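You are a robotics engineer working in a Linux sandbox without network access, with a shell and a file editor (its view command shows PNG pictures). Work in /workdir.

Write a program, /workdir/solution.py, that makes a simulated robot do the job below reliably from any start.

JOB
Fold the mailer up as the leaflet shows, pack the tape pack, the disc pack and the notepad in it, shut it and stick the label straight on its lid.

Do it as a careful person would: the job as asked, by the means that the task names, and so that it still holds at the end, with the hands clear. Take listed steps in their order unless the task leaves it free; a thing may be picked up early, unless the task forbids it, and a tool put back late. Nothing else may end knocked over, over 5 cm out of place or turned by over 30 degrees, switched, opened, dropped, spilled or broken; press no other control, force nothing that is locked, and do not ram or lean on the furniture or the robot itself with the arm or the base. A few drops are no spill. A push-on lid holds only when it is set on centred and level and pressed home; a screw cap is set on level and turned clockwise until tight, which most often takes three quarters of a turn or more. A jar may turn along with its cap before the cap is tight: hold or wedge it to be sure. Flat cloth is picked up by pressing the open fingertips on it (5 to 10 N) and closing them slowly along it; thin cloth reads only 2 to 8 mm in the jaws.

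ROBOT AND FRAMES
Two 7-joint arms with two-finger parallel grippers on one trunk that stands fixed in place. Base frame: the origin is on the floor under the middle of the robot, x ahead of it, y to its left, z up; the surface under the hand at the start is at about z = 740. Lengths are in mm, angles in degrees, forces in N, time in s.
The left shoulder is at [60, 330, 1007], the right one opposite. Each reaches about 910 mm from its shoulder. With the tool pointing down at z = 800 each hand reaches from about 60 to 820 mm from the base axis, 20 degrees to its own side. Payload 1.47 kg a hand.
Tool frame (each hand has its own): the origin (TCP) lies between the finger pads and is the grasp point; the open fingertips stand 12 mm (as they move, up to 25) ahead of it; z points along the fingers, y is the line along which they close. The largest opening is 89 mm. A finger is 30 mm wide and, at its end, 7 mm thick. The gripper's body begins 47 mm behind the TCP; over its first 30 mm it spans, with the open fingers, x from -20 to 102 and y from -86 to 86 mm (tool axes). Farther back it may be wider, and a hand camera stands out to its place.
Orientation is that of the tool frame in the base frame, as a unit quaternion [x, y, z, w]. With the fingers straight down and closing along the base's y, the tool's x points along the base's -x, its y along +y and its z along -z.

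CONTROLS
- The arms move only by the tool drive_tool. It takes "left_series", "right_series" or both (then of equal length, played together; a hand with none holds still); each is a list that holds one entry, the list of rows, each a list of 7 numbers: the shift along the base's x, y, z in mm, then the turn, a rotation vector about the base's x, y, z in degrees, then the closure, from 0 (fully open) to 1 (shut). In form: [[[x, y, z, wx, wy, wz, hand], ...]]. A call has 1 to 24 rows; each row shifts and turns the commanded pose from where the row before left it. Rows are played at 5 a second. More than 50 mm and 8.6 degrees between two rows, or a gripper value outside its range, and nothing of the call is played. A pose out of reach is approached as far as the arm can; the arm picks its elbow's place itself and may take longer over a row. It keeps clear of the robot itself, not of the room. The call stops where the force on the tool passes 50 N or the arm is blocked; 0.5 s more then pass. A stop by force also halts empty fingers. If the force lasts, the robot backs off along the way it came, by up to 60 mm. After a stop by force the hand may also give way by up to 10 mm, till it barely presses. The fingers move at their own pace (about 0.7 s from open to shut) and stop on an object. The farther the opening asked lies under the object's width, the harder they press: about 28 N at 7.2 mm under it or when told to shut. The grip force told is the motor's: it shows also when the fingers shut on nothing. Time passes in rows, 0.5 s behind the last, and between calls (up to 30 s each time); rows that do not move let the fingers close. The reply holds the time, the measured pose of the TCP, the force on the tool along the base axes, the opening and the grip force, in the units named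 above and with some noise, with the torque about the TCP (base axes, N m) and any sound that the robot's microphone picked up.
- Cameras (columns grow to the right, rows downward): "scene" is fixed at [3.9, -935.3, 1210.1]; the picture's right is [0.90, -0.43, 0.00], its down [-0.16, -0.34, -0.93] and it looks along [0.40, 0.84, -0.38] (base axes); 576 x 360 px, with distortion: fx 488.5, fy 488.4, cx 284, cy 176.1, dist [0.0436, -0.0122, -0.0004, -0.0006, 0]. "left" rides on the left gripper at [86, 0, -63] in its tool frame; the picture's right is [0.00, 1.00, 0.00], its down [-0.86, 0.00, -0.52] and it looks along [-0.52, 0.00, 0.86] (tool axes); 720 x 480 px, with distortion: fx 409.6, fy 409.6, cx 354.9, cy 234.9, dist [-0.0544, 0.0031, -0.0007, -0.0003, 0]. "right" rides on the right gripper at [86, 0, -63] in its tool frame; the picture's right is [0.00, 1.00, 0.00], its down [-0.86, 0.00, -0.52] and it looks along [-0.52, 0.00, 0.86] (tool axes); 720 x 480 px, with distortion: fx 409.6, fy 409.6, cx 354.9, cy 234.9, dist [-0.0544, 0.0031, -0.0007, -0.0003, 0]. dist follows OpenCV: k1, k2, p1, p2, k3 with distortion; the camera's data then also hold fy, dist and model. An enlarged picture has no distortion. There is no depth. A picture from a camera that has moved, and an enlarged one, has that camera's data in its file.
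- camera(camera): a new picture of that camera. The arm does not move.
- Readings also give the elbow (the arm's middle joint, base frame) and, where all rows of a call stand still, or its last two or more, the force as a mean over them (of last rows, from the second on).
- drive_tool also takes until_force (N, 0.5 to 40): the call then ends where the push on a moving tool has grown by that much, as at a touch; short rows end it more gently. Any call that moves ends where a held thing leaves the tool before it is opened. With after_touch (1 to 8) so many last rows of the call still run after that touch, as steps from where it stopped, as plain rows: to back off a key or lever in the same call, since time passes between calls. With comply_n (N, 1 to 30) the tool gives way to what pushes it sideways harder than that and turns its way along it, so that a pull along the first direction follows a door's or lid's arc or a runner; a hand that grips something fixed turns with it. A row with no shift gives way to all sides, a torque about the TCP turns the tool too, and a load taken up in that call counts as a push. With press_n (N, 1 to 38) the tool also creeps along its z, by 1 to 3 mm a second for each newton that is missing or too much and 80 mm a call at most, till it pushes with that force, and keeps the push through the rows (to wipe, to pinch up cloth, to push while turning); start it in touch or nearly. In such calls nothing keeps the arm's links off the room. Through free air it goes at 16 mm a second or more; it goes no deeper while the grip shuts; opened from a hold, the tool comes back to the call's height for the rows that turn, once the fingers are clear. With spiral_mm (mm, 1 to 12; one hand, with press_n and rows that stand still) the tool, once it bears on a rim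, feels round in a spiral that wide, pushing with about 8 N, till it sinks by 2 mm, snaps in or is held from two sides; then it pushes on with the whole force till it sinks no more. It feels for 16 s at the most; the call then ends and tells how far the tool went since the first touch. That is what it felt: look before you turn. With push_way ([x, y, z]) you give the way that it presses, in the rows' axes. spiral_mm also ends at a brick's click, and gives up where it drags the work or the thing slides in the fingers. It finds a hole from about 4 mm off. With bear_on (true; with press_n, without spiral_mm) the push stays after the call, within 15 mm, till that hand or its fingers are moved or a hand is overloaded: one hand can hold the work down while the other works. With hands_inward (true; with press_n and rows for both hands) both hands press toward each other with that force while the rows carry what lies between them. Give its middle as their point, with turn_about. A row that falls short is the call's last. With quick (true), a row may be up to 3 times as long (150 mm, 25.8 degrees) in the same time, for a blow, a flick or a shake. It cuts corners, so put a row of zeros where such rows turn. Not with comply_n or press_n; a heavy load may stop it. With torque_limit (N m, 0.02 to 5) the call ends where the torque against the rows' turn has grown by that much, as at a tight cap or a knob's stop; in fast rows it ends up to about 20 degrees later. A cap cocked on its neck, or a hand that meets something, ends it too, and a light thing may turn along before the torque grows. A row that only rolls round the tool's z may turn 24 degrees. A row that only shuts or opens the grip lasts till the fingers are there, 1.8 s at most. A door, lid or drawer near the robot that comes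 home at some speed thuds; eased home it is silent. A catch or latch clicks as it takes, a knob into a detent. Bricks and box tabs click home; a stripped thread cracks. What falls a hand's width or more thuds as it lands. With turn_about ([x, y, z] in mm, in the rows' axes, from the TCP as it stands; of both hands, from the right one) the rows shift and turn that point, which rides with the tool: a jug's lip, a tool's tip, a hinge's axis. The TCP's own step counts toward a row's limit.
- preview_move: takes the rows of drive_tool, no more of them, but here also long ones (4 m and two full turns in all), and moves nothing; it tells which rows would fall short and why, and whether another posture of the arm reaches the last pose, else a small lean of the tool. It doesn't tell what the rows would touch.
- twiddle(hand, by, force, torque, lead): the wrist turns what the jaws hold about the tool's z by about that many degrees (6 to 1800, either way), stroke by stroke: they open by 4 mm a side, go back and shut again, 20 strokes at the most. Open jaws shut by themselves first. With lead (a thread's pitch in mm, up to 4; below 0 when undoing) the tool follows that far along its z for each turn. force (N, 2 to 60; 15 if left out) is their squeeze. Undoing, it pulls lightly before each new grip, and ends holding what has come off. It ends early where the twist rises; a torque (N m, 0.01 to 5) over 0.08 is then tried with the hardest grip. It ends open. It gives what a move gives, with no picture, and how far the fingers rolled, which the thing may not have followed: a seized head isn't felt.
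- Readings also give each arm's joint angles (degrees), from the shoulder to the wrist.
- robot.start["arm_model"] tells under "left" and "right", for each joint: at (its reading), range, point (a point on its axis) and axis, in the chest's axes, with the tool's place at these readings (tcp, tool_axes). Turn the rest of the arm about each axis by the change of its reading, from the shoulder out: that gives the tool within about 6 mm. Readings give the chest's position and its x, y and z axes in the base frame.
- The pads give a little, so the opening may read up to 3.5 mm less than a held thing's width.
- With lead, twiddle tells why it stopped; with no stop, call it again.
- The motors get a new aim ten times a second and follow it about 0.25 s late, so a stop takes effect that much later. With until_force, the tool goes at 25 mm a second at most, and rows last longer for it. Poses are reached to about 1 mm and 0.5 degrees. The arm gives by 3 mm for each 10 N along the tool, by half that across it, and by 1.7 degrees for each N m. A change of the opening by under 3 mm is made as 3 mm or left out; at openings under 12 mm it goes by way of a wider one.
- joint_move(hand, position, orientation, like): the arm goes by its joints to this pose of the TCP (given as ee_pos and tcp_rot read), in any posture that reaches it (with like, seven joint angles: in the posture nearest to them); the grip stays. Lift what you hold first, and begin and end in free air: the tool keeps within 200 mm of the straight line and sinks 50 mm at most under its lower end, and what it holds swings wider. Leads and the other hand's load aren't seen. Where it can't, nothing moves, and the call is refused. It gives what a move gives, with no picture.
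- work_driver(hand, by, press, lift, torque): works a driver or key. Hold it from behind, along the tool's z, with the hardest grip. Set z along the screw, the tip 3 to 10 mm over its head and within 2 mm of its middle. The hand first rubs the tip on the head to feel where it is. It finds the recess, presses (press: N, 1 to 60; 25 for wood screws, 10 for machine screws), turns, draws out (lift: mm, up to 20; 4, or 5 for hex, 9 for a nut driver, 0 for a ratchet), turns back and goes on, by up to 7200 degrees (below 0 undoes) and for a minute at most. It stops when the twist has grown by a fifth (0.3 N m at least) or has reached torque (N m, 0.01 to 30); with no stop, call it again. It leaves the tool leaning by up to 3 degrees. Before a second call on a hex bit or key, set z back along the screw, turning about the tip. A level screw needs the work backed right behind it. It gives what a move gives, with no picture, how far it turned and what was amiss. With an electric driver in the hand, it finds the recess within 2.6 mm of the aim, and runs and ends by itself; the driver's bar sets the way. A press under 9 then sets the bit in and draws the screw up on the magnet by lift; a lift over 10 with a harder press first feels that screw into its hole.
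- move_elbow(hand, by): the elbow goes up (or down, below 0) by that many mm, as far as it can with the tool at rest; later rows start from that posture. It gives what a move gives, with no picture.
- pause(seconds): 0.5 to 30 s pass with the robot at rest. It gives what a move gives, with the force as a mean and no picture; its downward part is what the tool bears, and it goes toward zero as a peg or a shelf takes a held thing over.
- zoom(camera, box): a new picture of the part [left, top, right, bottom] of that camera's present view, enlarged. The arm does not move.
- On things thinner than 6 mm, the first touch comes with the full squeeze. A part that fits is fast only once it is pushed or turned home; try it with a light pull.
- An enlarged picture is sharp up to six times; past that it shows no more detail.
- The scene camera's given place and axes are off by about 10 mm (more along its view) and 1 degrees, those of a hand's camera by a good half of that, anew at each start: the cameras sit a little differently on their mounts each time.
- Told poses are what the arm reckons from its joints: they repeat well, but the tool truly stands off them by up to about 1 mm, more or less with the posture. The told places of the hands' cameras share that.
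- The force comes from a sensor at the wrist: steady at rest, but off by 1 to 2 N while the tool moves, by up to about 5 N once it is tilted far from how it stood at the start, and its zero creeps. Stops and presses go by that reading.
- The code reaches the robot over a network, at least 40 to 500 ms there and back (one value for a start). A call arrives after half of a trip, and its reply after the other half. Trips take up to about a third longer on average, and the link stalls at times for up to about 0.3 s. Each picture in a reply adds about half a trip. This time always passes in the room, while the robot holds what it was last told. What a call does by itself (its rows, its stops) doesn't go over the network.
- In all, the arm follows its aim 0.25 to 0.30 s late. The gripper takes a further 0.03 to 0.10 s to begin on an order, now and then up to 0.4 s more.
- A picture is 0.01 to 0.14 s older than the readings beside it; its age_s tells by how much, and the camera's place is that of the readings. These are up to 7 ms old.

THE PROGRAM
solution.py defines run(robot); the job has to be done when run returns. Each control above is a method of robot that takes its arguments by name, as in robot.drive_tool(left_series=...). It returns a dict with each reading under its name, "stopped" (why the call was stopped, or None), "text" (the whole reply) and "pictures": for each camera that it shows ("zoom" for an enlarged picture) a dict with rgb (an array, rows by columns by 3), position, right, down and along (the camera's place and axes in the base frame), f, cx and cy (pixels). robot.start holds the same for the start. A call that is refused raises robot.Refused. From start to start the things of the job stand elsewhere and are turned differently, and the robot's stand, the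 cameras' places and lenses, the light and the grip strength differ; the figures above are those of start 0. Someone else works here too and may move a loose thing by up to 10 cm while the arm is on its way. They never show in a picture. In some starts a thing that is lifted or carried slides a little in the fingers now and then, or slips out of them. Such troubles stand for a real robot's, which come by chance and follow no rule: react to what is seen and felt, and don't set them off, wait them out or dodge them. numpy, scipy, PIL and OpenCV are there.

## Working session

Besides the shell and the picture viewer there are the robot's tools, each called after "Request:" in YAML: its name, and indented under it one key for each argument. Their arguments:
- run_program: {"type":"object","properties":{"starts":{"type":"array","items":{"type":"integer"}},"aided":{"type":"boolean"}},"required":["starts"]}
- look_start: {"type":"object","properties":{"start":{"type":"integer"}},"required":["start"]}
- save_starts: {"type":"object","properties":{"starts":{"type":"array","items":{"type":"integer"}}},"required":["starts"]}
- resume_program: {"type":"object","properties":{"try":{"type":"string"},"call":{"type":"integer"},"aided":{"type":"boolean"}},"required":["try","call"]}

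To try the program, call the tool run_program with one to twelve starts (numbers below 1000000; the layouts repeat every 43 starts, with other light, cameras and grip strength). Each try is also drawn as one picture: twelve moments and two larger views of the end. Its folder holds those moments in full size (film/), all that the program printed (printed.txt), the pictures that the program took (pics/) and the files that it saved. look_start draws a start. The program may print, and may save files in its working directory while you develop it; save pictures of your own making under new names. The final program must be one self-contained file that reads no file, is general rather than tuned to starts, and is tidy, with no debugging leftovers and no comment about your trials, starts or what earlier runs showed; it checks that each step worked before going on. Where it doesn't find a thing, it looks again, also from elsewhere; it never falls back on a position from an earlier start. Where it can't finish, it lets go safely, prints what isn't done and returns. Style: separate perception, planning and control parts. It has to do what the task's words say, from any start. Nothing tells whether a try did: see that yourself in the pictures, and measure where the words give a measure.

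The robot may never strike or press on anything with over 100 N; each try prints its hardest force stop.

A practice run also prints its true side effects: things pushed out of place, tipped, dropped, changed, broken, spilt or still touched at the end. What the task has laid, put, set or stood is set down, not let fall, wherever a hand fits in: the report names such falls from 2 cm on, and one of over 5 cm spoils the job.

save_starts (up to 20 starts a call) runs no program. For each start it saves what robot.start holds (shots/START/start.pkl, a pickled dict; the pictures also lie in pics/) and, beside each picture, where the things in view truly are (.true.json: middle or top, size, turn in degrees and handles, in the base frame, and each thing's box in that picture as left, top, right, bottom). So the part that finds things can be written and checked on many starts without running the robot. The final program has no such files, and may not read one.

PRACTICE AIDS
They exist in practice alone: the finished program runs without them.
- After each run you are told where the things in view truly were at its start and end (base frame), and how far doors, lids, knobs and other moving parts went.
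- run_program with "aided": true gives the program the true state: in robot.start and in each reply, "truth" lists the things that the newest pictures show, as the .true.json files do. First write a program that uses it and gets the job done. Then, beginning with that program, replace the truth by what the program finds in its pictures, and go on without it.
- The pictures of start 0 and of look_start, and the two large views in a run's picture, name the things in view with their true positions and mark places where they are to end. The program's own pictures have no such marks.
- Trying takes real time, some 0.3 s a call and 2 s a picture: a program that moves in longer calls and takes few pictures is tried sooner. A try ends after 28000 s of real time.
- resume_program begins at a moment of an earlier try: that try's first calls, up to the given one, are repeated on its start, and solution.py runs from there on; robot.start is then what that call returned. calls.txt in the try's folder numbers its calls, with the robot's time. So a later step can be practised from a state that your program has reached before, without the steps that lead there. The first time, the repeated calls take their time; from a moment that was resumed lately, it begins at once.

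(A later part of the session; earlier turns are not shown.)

View /workdir/v/m.png

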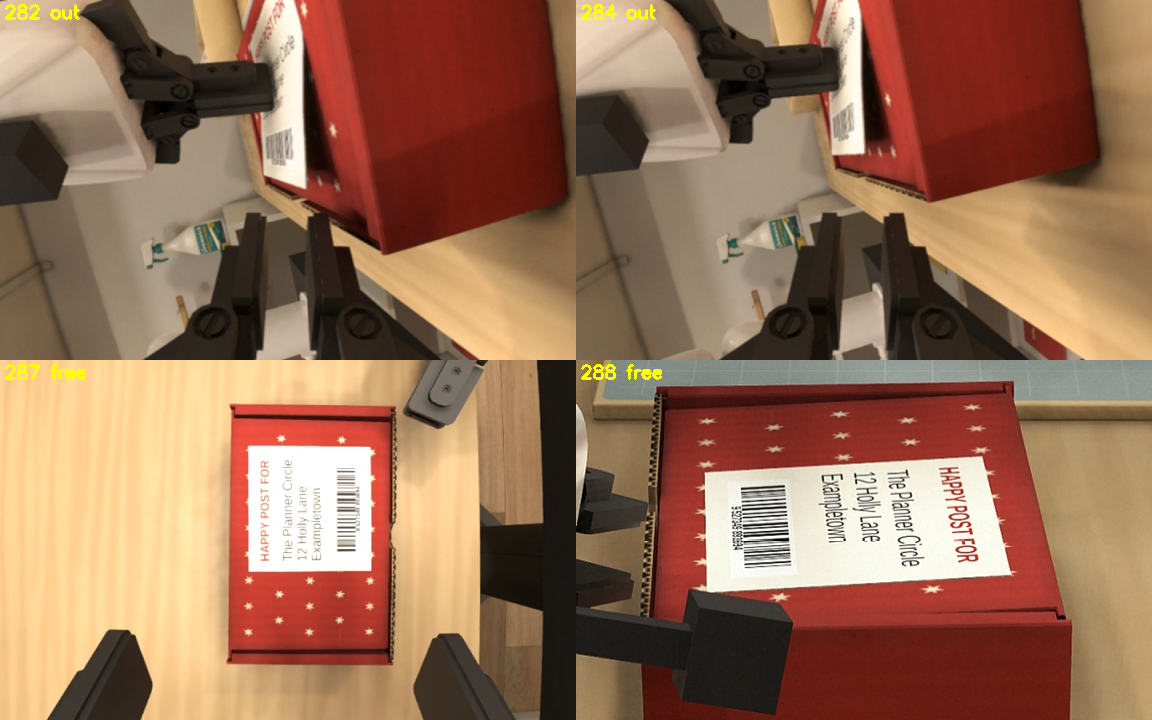

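```bash
cd /workdir && ls && wc -l src/* dev/*.py
```

```text
dev
pics
runs
shots
solution.py
src
start0
v
  133 src/a_base.py
   51 src/b_card.py
  128 src/d_control.py
  199 src/e_fold.py
   43 src/f_pack.py
   82 src/g_shut.py
    6 dev/build.py
   27 dev/drv.py
   13 dev/exp.py
   16 dev/geo.py
   22 dev/grip.py
   55 dev/hooks.py
   62 dev/ik.py
   25 dev/layouts.py
  111 dev/lib.py
    9 dev/mont.py
   27 dev/rect.py
   11 dev/t1.py
    9 dev/truth.py
 1029 total
```

```bash
cd /workdir && cat src/a_base.py src/b_card.py src/d_control.py
```

```text
import re

import cv2
import numpy as np
from scipy.spatial.transform import Rotation

# ---------------------------------------------------------------- geometry

LEFT, RIGHT = "left", "right"
SIDE = {LEFT: 1, RIGHT: -1}
OTHER = {LEFT: RIGHT, RIGHT: LEFT}
OPEN = 88.8
POINT_DOWN = Rotation.from_quat([0, 1, 0, 0])


class Failure(Exception):
    """A step did not work and cannot be put right."""


def vec(*values):
    return np.array(values, float)


def sin(degrees):
    return np.sin(np.radians(degrees))


def cos(degrees):
    return np.cos(np.radians(degrees))


def wrap(degrees, period=360):
    return (degrees + period / 2) % period - period / 2


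def spin(axis, degrees):
    return Rotation.from_rotvec(np.asarray(axis, float) * degrees, degrees=True)


def about_z(degrees):
    return spin((0, 0, 1), degrees)


def steps(first, last, step):
    """Evenly spaced values from first to last, at most step apart."""
    return np.linspace(first, last, int(np.ceil(abs(last - first) / step)) + 1)


def reach(opening):
    """How far the fingertips stand ahead of the TCP at this opening."""
    return float(np.interp(opening, [0, 8.4, 22, 33, 44, 56, 67, 78, OPEN],
                           [24.7, 25.5, 25.5, 25.1, 24.1, 22.3, 19.8, 16.6, 12.5]))


class Pose:
    """A hand's pose in the base frame.

    tip lies midway between the fingertips, heading is the side that the camera stands out to,
    and lean is a level vector: the way the wrist leans off the vertical, in degrees.
    """

    def __init__(self, tip, heading, lean=(0, 0), opening=0.0):
        self.tip = np.array(tip, float)
        self.heading = float(heading)
        self.lean = np.array(lean, float)
        self.opening = float(opening)

    @classmethod
    def of_tool(cls, tcp, rotation, opening, near):
        """The pose of a tool frame, with its heading within half a turn of near."""
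        back = -rotation.apply([0, 0, 1])
        level = max(np.hypot(back[0], back[1]), 1e-9)
        lean = back[:2] / level * np.degrees(np.arctan2(level, back[2]))
        camera = (spin((-lean[1], lean[0], 0), 1).inv() * rotation).apply([1, 0, 0])
        heading = near + wrap(np.degrees(np.arctan2(camera[1], camera[0])) - near)
        return cls(tcp - back * reach(opening), heading, lean, opening)

    @property
    def rotation(self):
        return spin((-self.lean[1], self.lean[0], 0), 1) * about_z(self.heading + 180) * POINT_DOWN

    @property
    def tcp(self):
        return self.tip - self.rotation.apply([0, 0, reach(self.opening)])

    def but(self, **changes):
        return Pose(**{**vars(self), **changes})

    def shifted(self, *shift):
        return self.but(tip=self.tip + np.ravel(shift))

    def backed(self, distance):
        return self.shifted(self.rotation.apply([0, 0, -distance]))

    def turned(self, point, turn):
        """This pose carried round a point by a rotation."""
        heading = self.heading + turn.as_rotvec(degrees=True)[2]
        return Pose.of_tool(point + turn.apply(self.tcp - point), turn * self.rotation, self.opening, heading)

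    def towards(self, other, part):
        return Pose(*(mine + (theirs - mine) * part
                      for mine, theirs in zip(vars(self).values(), vars(other).values())))


class Frame:
    """A level frame: an origin and the heading of its x axis."""

    def __init__(self, origin, heading):
        self.origin = np.array(origin, float)
        self.heading = float(heading)

    def way(self, *local):
        return about_z(self.heading).apply(np.ravel(local))

    def point(self, *local):
        return self.origin + self.way(*local)

    def local(self, points):
        return about_z(-self.heading).apply(np.asarray(points, float) - self.origin)

    def pose(self, hand, tip, turn, lean=(0, 0), opening=0.0):
        """A hand's pose given in this frame.

        At turn 0 the camera stands out toward -x, at 90 toward the other arm, at 180 toward +x
        and at 270 toward the hand's own side, which is the range that its wrist can roll through.
        """
        return Pose(self.point(tip), self.heading + 180 + SIDE[hand] * turn, self.way(*lean, 0)[:2], opening)

    def pad_pose(self, hand, point, facing, turn, lean=(0, 0), opening=OPEN):
        """A pose with the tip of one pad at a point: the pad whose face looks along facing."""
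        pose = self.pose(hand, point, turn, lean, opening)
        across = pose.rotation.apply([0, 1, 0])
        return pose.shifted(across * np.sign(across @ self.way(facing)) * opening / 2)


# ---------------------------------------------------------------- the mailer's shape
# Its frame lies on the table under the middle of the base, with x toward the lid and y to the left.

TABLE = 740.0
CARD = 3.0
HALF_DEPTH, HALF_WIDTH, WALL = 61.5, 103.2, 73.0
LID, FLAP, SIDE_PANEL = 119.5, 65.0, 150.0


def mirrored(half):
    return half + [(x, -y) for x, y in reversed(half)]


def make_panels():
    """For each panel: its parent, a point on its crease, the crease's axis and its flat outline."""
    panels = {
        "base": (None, (0, 0), (0, 0), mirrored([(-61.5, 103.2), (61.5, 103.2)])),
        "front": ("base", (-61.5, 0), (0, 1),
                  mirrored([(-61.5, 100), (-134.5, 100), (-134.5, 11), (-127, 8), (-123.5, 0)])),
        "back": ("base", (61.5, 0), (0, -1), mirrored([(61.5, 100), (134.7, 100)])),
        "lid": ("back", (134.7, 0), (0, -1), mirrored([(134.7, 92), (254, 92)])),
        "flap": ("lid", (254, 0), (0, -1), mirrored([(254, 86.5), (299, 86.5), (313, 81), (319, 66.5)])),
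    }
    ear = [(64.5, 100), (64.5, 152), (68.5, 156), (116, 156), (129.5, 131), (132, 100)]
    wing = [(136.5, 92), (137, 100), (140.5, 110), (146, 120), (154, 130), (165, 140), (186.5, 155), (223, 155), (246, 92)]
    for name, side in SIDE.items():
        for part, parent, crease, outline in (
                ("front ear", "front", 100, [(-x, y) for x, y in ear]),
                ("back ear", "back", 100, ear),
                ("wing", "lid", 92, wing),
                ("outer", "base", 103.2, [(-62.5, 103.2), (-62.5, 176.2), (62.5, 176.2), (62.5, 103.2)]),
                ("top", f"{name} outer", 176.2, [(-58.5, 176.2), (-58.5, 183.1), (58.5, 183.1), (58.5, 176.2)]),
                ("inner", f"{name} top", 183.1, [(-58.5, 183.1), (-55.5, 253), (55.5, 253), (58.5, 183.1)])):
            panels[f"{name} {part}"] = (parent, (0, side * crease), (side, 0), [(x, side * y) for x, y in outline])
    return panels


PANELS = make_panels()


def placements(folds):
    """For each panel the rotation matrix and shift that take it from flat to the given fold angles."""
    placed = {None: (np.eye(3), np.zeros(3))}
    for name, (parent, crease, axis, _) in PANELS.items():
        turn, shift = placed[parent]
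        fold = cv2.Rodrigues(vec(*axis, 0) * np.radians(folds.get(name, 0)))[0]
        pivot = vec(*crease, CARD / 2)
        placed[name] = turn @ fold, shift + turn @ (pivot - fold @ pivot)
    return placed

# ---------------------------------------------------------------- control: the arms

class Arms:
    """Moves the two hands through poses and keeps track of what they were last told."""

    ROW_TIME = 0.2
    ROWS_A_CALL = 24
    UNLOADED = 2.5
    GIVE = 0.6

    def __init__(self, robot):
        self.robot = robot
        self.reading = robot.start
        self.bearing = {}
        self.unplayed = {}
        self.aim = {hand: Pose((0, 0, 0), 180, opening=OPEN) for hand in SIDE}
        for hand in SIDE:
            self.aim[hand] = self.measured(hand)

    def call(self, control, **arguments):
        reply = getattr(self.robot, control)(**arguments)
        if "left_ee_pos" in reply:
            self.reading = reply
        return reply

    def measured(self, hand):
        aim = self.aim[hand]
        return Pose.of_tool(np.array(self.reading[hand + "_ee_pos"]),
                            Rotation.from_quat(self.reading[hand + "_tcp_rot"]), aim.opening, aim.heading)

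    def force(self, hand):
        return np.array(self.reading[hand + "_wrist_force"])

    def width(self, hand):
        return self.reading[hand + "_grip_width"]

    def rows(self, paths, speed):
        """The poses that each hand passes through, row by row."""
        now = {hand: self.aim[hand] for hand in paths}
        series = {hand: [] for hand in paths}
        for index in range(max(map(len, paths.values()))):
            goal = {hand: path[min(index, len(path) - 1)] for hand, path in paths.items()}
            count = 1
            for hand in paths:
                a, b = now[hand], goal[hand]
                turn = abs(b.heading - a.heading) + np.linalg.norm(b.lean - a.lean)
                length = np.linalg.norm(b.tip - a.tip) / (speed * self.ROW_TIME)
                count = max(count, length, turn / 8, abs(b.opening - a.opening) / 25)
            count = int(np.ceil(count - 1e-6))
            for hand in paths:
                series[hand] += [now[hand].towards(goal[hand], (k + 1) / count) for k in range(count)]
            now = goal
        return series

    @staticmethod
    def row(before, after):
        turn = (after.rotation * before.rotation.inv()).as_rotvec(degrees=True)
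        closure = np.clip(1 - after.opening / OPEN, 0, 1)
        return [float(value) for value in (*(after.tcp - before.tcp), *turn, closure)]

    def drive(self, paths, speed=180, **options):
        """Play one path for each given hand. Returns why it was stopped, or None."""
        for hand in paths:
            if np.linalg.norm(self.force(hand)) < self.UNLOADED:
                self.aim[hand] = self.measured(hand)
        series = self.rows(paths, speed)
        for first in range(0, len(next(iter(series.values()))), self.ROWS_A_CALL):
            arguments = {}
            for hand, poses in series.items():
                poses = [self.aim[hand]] + poses[first:first + self.ROWS_A_CALL]
                arguments[hand + "_series"] = [[self.row(a, b) for a, b in zip(poses, poses[1:])]]
                self.aim[hand] = poses[-1]
            stopped = self.call("drive_tool", **arguments, **options)["stopped"]
            if stopped or options:
                for hand in series:
                    self.aim[hand] = self.measured(hand)
            if stopped:
                row = re.search(r"in row (\d+)", stopped)
                played = first + int(row.group(1)) - 1 if row else first
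                self.unplayed = {hand: poses[min(played, len(poses) - 1):] for hand, poses in series.items()}
                return stopped
        return None

    def move(self, hand, *poses, speed=180):
        self.move_both({hand: poses}, speed)

    def move_both(self, paths, speed=180):
        """Play the paths to their ends. Card that springs off the pads stops a call, but does no harm."""
        stopped = self.drive(paths, speed)
        for _ in range(4):
            if not stopped or "left the tool" not in stopped:
                break
            stopped = self.drive(self.unplayed, speed)
        if stopped:
            raise Failure("a move was " + stopped)

    def shift(self, hand, *shift, speed=180):
        self.move(hand, self.aim[hand].shifted(*shift), speed=speed)

    def wait(self, seconds):
        self.call("pause", seconds=seconds)

    def jaws(self, hand, opening):
        """Open or shut the fingers with the wrist at rest. Returns the width that they came to."""
        aim = self.aim[hand]
        after = Pose.of_tool(aim.tcp, aim.rotation, opening, aim.heading)
        self.call("drive_tool", **{hand + "_series": [[self.row(after, after)]]})
        self.aim[hand] = after
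        return self.width(hand)

    def touch(self, hand, shift, force=2.0, speed=12):
        """Go along a shift until something is felt. Returns whether it was."""
        return self.drive({hand: [self.aim[hand].shifted(shift)]}, speed, until_force=force) is not None

    def press(self, hand, poses, way, force, speed=20, **options):
        """Go through poses while pushing along way."""
        way = [float(value) for value in np.asarray(way) / np.linalg.norm(way)]
        return self.drive({hand: poses}, speed, press_n=force, push_way=way, **options)

    def bear(self, hand, force, way=(0, 0, -1)):
        """Push, and keep pushing until this hand is moved again."""
        self.press(hand, [self.aim[hand]] * 4, way, force, bear_on=True)
        self.bearing[hand] = np.asarray(way) / np.linalg.norm(way) * (force * self.GIVE + 20)

    def ease_off(self, hand):
        """End a push by going back the way it came, so that the hand drags nothing along."""
        self.shift(hand, -self.bearing.pop(hand), speed=50)
```

```bash
cd /workdir && cat src/e_fold.py
```

```text
# ---------------------------------------------------------------- control: folding the mailer

class Folder:
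    """Folds the mailer. box is its frame as last seen or carried."""

    GRIP_Y, GRIP_Z = 28, 48

    def __init__(self, arms, box):
        self.arms = arms
        self.box = box

    def about_y(self, pose, x, degrees):
        """A pose carried round a crease that lies on the table at x. Positive is away from the robot."""
        return pose.turned(self.box.point(x, 0, CARD / 2), spin(self.box.way(0, 1, 0), degrees))

    def front_grip(self, hand, angle=90, opening=0.0):
        """The pose of a hand on the front wall when that stands at this angle."""
        upright = self.box.pose(hand, (-HALF_DEPTH, SIDE[hand] * self.GRIP_Y, self.GRIP_Z), 90, opening=opening)
        return self.about_y(upright, -HALF_DEPTH, angle - 90)

    def steadying_grip(self, hand, angle=90, opening=0.0):
        """A grip on the front wall that leaves the other side of the mailer free."""
        side = SIDE[hand]
        upright = self.box.pose(hand, (-HALF_DEPTH, side * 50, 42), 270, (0, side * 20), opening)
        return self.about_y(upright, -HALF_DEPTH, angle - 90)

    def hold_down(self, hand, force):
        self.arms.touch(hand, (0, 0, -20))
        self.arms.bear(hand, force, self.box.way(-0.3, 0, -1))

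    def lift_front_wall(self):
        """Pry the front wall off the table with a pad pressed against its edge, and take hold of it."""
        arms, box, y = self.arms, self.box, -self.GRIP_Y

        def pad(x, z, opening=44):
            return box.pad_pose(RIGHT, (x, y, z), (1, 0, 0), 90, (-6, 0), opening)

        def edge(angle):
            return box.way(-WALL * cos(angle), 0, WALL * sin(angle))

        holder = box.pose(LEFT, (42, y, 17), 225, (22, 20))
        start = pad(-HALF_DEPTH - WALL - 6, 7)
        arms.move_both({LEFT: [holder.shifted(0, 0, 150), holder], RIGHT: [start.shifted(0, 0, 160), start]})
        arms.touch(RIGHT, (0, 0, -12))
        self.hold_down(LEFT, 34)
        arms.press(RIGHT, [arms.aim[RIGHT]] * 8, box.way(1, 0, -0.1), 14)
        for first, last in ((0, 8), (8, 20), (20, 35), (35, 50)):
            now, middle = arms.aim[RIGHT], (first + last) / 2
            path = [now.shifted(edge(angle) - edge(first)) for angle in steps(first, last, 1.5 if first < 10 else 3)[1:]]
            arms.press(RIGHT, path, box.way(cos(middle), 0, -sin(middle)), 14)
        outside = -HALF_DEPTH - WALL - 8
        arms.move(RIGHT, pad(-115, 62), pad(outside, 50, 70), pad(outside, 6, 70), speed=70)
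        arms.move(RIGHT, *[pad(-HALF_DEPTH - WALL * cos(angle), max(6, 79 * sin(angle) - 29),
                               np.interp(angle, (25, 50, 90), (70, 38, 16))) for angle in steps(20, 86, 6)], speed=50)
        arms.move(RIGHT, self.front_grip(RIGHT, opening=14), self.front_grip(RIGHT), speed=40)
        arms.ease_off(LEFT)
        arms.move(RIGHT, self.front_grip(RIGHT), speed=40)

    def carry(self, hand, goal, speed=70):
        """Slide the mailer over the table by what a hand holds of it."""
        start, grip = self.box, self.arms.aim[hand]
        turn = goal.heading - start.heading
        path = [grip.turned(start.origin, about_z(turn * part)).shifted((goal.origin - start.origin) * part)
                for part in np.linspace(0, 1, 2 + int(abs(turn) / 3))[1:]]
        self.arms.move(hand, *path, speed=speed)
        self.box = goal

    def overfold_front_wall(self, top=152):
        """Hold the wall folded well over until its crease has set, so that it springs back to upright."""
        self.arms.move(RIGHT, *[self.front_grip(RIGHT, angle) for angle in steps(90, top, 6)], speed=60)
        self.arms.wait(12)
        self.arms.move(RIGHT, *[self.front_grip(RIGHT, angle) for angle in steps(top, 88, 6)], speed=60)

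    def break_back_crease(self):
        """Hold the back wall down and swing the base up by the front wall."""
        arms, box = self.arms, self.box

        def swung(angle):
            grip = self.front_grip(RIGHT, 90 + angle * 0.1)
            hinge = box.point(-HALF_DEPTH, 0, CARD / 2)
            depth = 2 * HALF_DEPTH
            return grip.shifted(box.point(HALF_DEPTH - depth * cos(angle), 0, CARD / 2 + depth * sin(angle)) - hinge)

        holder = box.pose(LEFT, (112, 40, 19), 225, (12, 32))
        arms.move(LEFT, holder.shifted(0, 0, 30), holder)
        self.hold_down(LEFT, 14)
        arms.move(RIGHT, *map(swung, steps(0, 100, 5)), speed=80)
        arms.move(RIGHT, *map(swung, steps(100, 60, 5)), speed=80)
        arms.ease_off(LEFT)
        arms.move(LEFT, arms.aim[LEFT].shifted(box.way(0, 200, 130)))
        arms.move(RIGHT, *map(swung, steps(60, 0, 5)), speed=80)

    def wing_grip(self, angle, opening=0.0, hand=LEFT):
        """The pose of a hand on the lid's wing when the back wall stands at this angle."""
        upright = self.box.pose(hand, (HALF_DEPTH, SIDE[hand] * 118, 135), 270, (0, SIDE[hand] * 55), opening)
        return self.about_y(upright, HALF_DEPTH, 90 - angle)

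    def overfold_back_wall(self, top=148):
        arms = self.arms
        ready = self.wing_grip(40, 70)
        arms.move(LEFT, ready.backed(60).shifted(0, 0, 30), ready.backed(60))
        arms.move(LEFT, ready, self.wing_grip(42), speed=70)
        arms.move(LEFT, *[self.wing_grip(angle) for angle in steps(42, 65, 6)], speed=90)
        arms.move(RIGHT, self.front_grip(RIGHT, 86), self.front_grip(RIGHT, 85, 40), speed=40)
        arms.move(RIGHT, arms.aim[RIGHT].backed(60), self.box.pose(RIGHT, (-60, -260, 230), 180, opening=40))
        arms.move(LEFT, *[self.wing_grip(angle).shifted(0, 0, -3) for angle in steps(65, top, 5)], speed=100)
        arms.wait(6)
        arms.move(LEFT, *[self.wing_grip(angle).shifted(0, 0, -1) for angle in steps(top, 85, 5)], speed=100)
        arms.move(LEFT, self.wing_grip(82, 60), speed=40)
        arms.move(LEFT, arms.aim[LEFT].backed(70))

    def take_front_wall(self, hand, angle):
        """Take the leaning front wall between the pads, to steady the mailer."""
        ready = self.steadying_grip(hand, angle, 44)
        self.arms.move(hand, ready.backed(90), ready.backed(45))
        self.arms.move(hand, ready, self.steadying_grip(hand, angle, 16), self.steadying_grip(hand, angle), speed=70)
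        self.arms.move(hand, self.steadying_grip(hand, 87).shifted(0, 0, -1.5), speed=40)

    def leave_front_wall(self, hand):
        self.arms.move(hand, self.steadying_grip(hand, 87), self.steadying_grip(hand, 85, 36), speed=40)
        self.arms.move(hand, self.arms.aim[hand].backed(90))

    def ear_path(self, hand, end):
        """The shut fingers' way round the front (-1) or back (1) ear, low down so that the wall keeps standing."""
        side = SIDE[hand]
        # Each station: distance in from the wall, y, height, the hand's turn, its lean along x and outward.
        if end > 0:
            stations = [(-42, 190, 62, 195, -12, 48), (-42, 144, 22, 195, -12, 48), (10, 143, 22, 195, -18, 45),
                        (32, 135, 22, 200, -20, 42), (44, 116, 22, 205, -18, 42), (44, 92, 22, 225, -18, 40),
                        (34, 68, 22, 245, -24, 32), (25, 58, 22, 245, -26, 32)]
        else:
            stations = [(-42, 140, 100, 225, -10, 20), (-42, 140, 20, 225, -10, 20), (12, 146, 20, 225, -8, 22),
                        (36, 138, 20, 225, -6, 25), (48, 118, 20, 225, -5, 25), (48, 96, 20, 225, -5, 25),
                        (44, 83, 20, 225, -5, 25), (39, 72, 20, 225, -4, 25)]
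        return [self.box.pose(hand, (end * (HALF_DEPTH - inward), side * y, z), turn, (along, side * outward))
                for inward, y, z, turn, along, outward in stations]

    def fold_ear(self, hand, end):
        path = self.ear_path(hand, end)
        self.arms.move(hand, path[0].shifted(0, 0, 70), path[0])
        self.arms.move(hand, *path[1:5], speed=70)
        self.arms.move(hand, *path[5:], speed=70)
        self.arms.wait(3)
        self.arms.move(hand, *path[-2:-5:-1], speed=90)
        self.arms.move(hand, self.arms.aim[hand].backed(100))

    def side_path(self, hand):
        """The shut fingers' way from under the side panel until that stands upright."""
        side = SIDE[hand]
        return [self.box.pose(hand, (-30 + angle / 4, side * (HALF_WIDTH + 135 * cos(angle) + 14 * sin(angle)),
                                     max(14, 130 * sin(angle) - 4)), 90, (0, side * 45)) for angle in steps(0, 90, 7.5)]

    def raise_side(self, hand, tipped):
        """While the other hand tips the mailer through these poses, reach under its side panel and stand that up."""
        arms, box, other = self.arms, self.box, OTHER[hand]
        path = self.side_path(hand)
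        outside = path[0].shifted(box.way(0, SIDE[hand] * 40, 0))
        arms.move(hand, outside.shifted(0, 0, 120).but(opening=0))
        arms.move(other, *tipped, speed=70)
        arms.move(hand, outside, path[0], speed=80)
        arms.move(other, *reversed(tipped), speed=70)
        arms.move(hand, *path[1:], speed=90)

    def rolling_pose(self, hand, angle):
        """The inner fingertip on the inner wall when that has been rolled over by this angle."""
        side = SIDE[hand]
        radius = np.interp(angle, (100, 150), (50, 64))
        inner = np.interp(angle, (0, 90, 150), (103, 98, 97)) - radius * sin(angle) + 12 * max(cos(angle), 0)
        opening = np.interp(angle, (55, 90), (0, 1)) * (np.interp(angle, (100, 135), (112, 106)) - inner)
        height = max(77 + radius * cos(angle), 19)
        lean = np.interp(angle, (70, 130), (0, -12)), side * np.interp(angle, (0, 70), (45, 0))
        return self.box.pose(hand, (-3, side * (inner + opening / 2), height), np.interp(angle, (0, 70), (90, 0)),
                             lean, opening)

    def side_grip(self, hand, opening=0.0):
        """The pose of a hand astride a double side wall, its palm just over the wall's top."""
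        return self.box.pose(hand, (-3, SIDE[hand] * 100, 19), 0, (-12, 0), opening)

    def roll_side(self, hand, first, last):
        self.arms.move(hand, *[self.rolling_pose(hand, angle) for angle in steps(first, last, 7)[1:]], speed=50)

    def lock_side(self, hand):
        """Squeeze the double wall shut and press on its top until the tabs click into the floor."""
        arms = self.arms
        arms.move(hand, self.rolling_pose(hand, 172), *[self.side_grip(hand)] * 3, speed=20)
        arms.press(hand, [arms.aim[hand].but(opening=9)] * 14, (0, 0, -1), 30)
        arms.shift(hand, 0, 0, 14, speed=40)
        arms.move(hand, self.side_grip(hand), speed=30)

    def take_wing(self, hand, angle):
        """Take the lid by its wing and stand the back wall upright."""
        ready = self.wing_grip(angle, 70, hand)
        self.arms.move(hand, ready.backed(70).shifted(0, 0, 30), ready.backed(70))
        self.arms.move(hand, ready, *[self.wing_grip(part, 0, hand) for part in steps(angle, 90, 5)], speed=70)

    def leave_wing(self, hand):
        self.arms.move(hand, self.wing_grip(88, 50, hand), speed=40)
        self.arms.move(hand, self.arms.aim[hand].backed(70))
```

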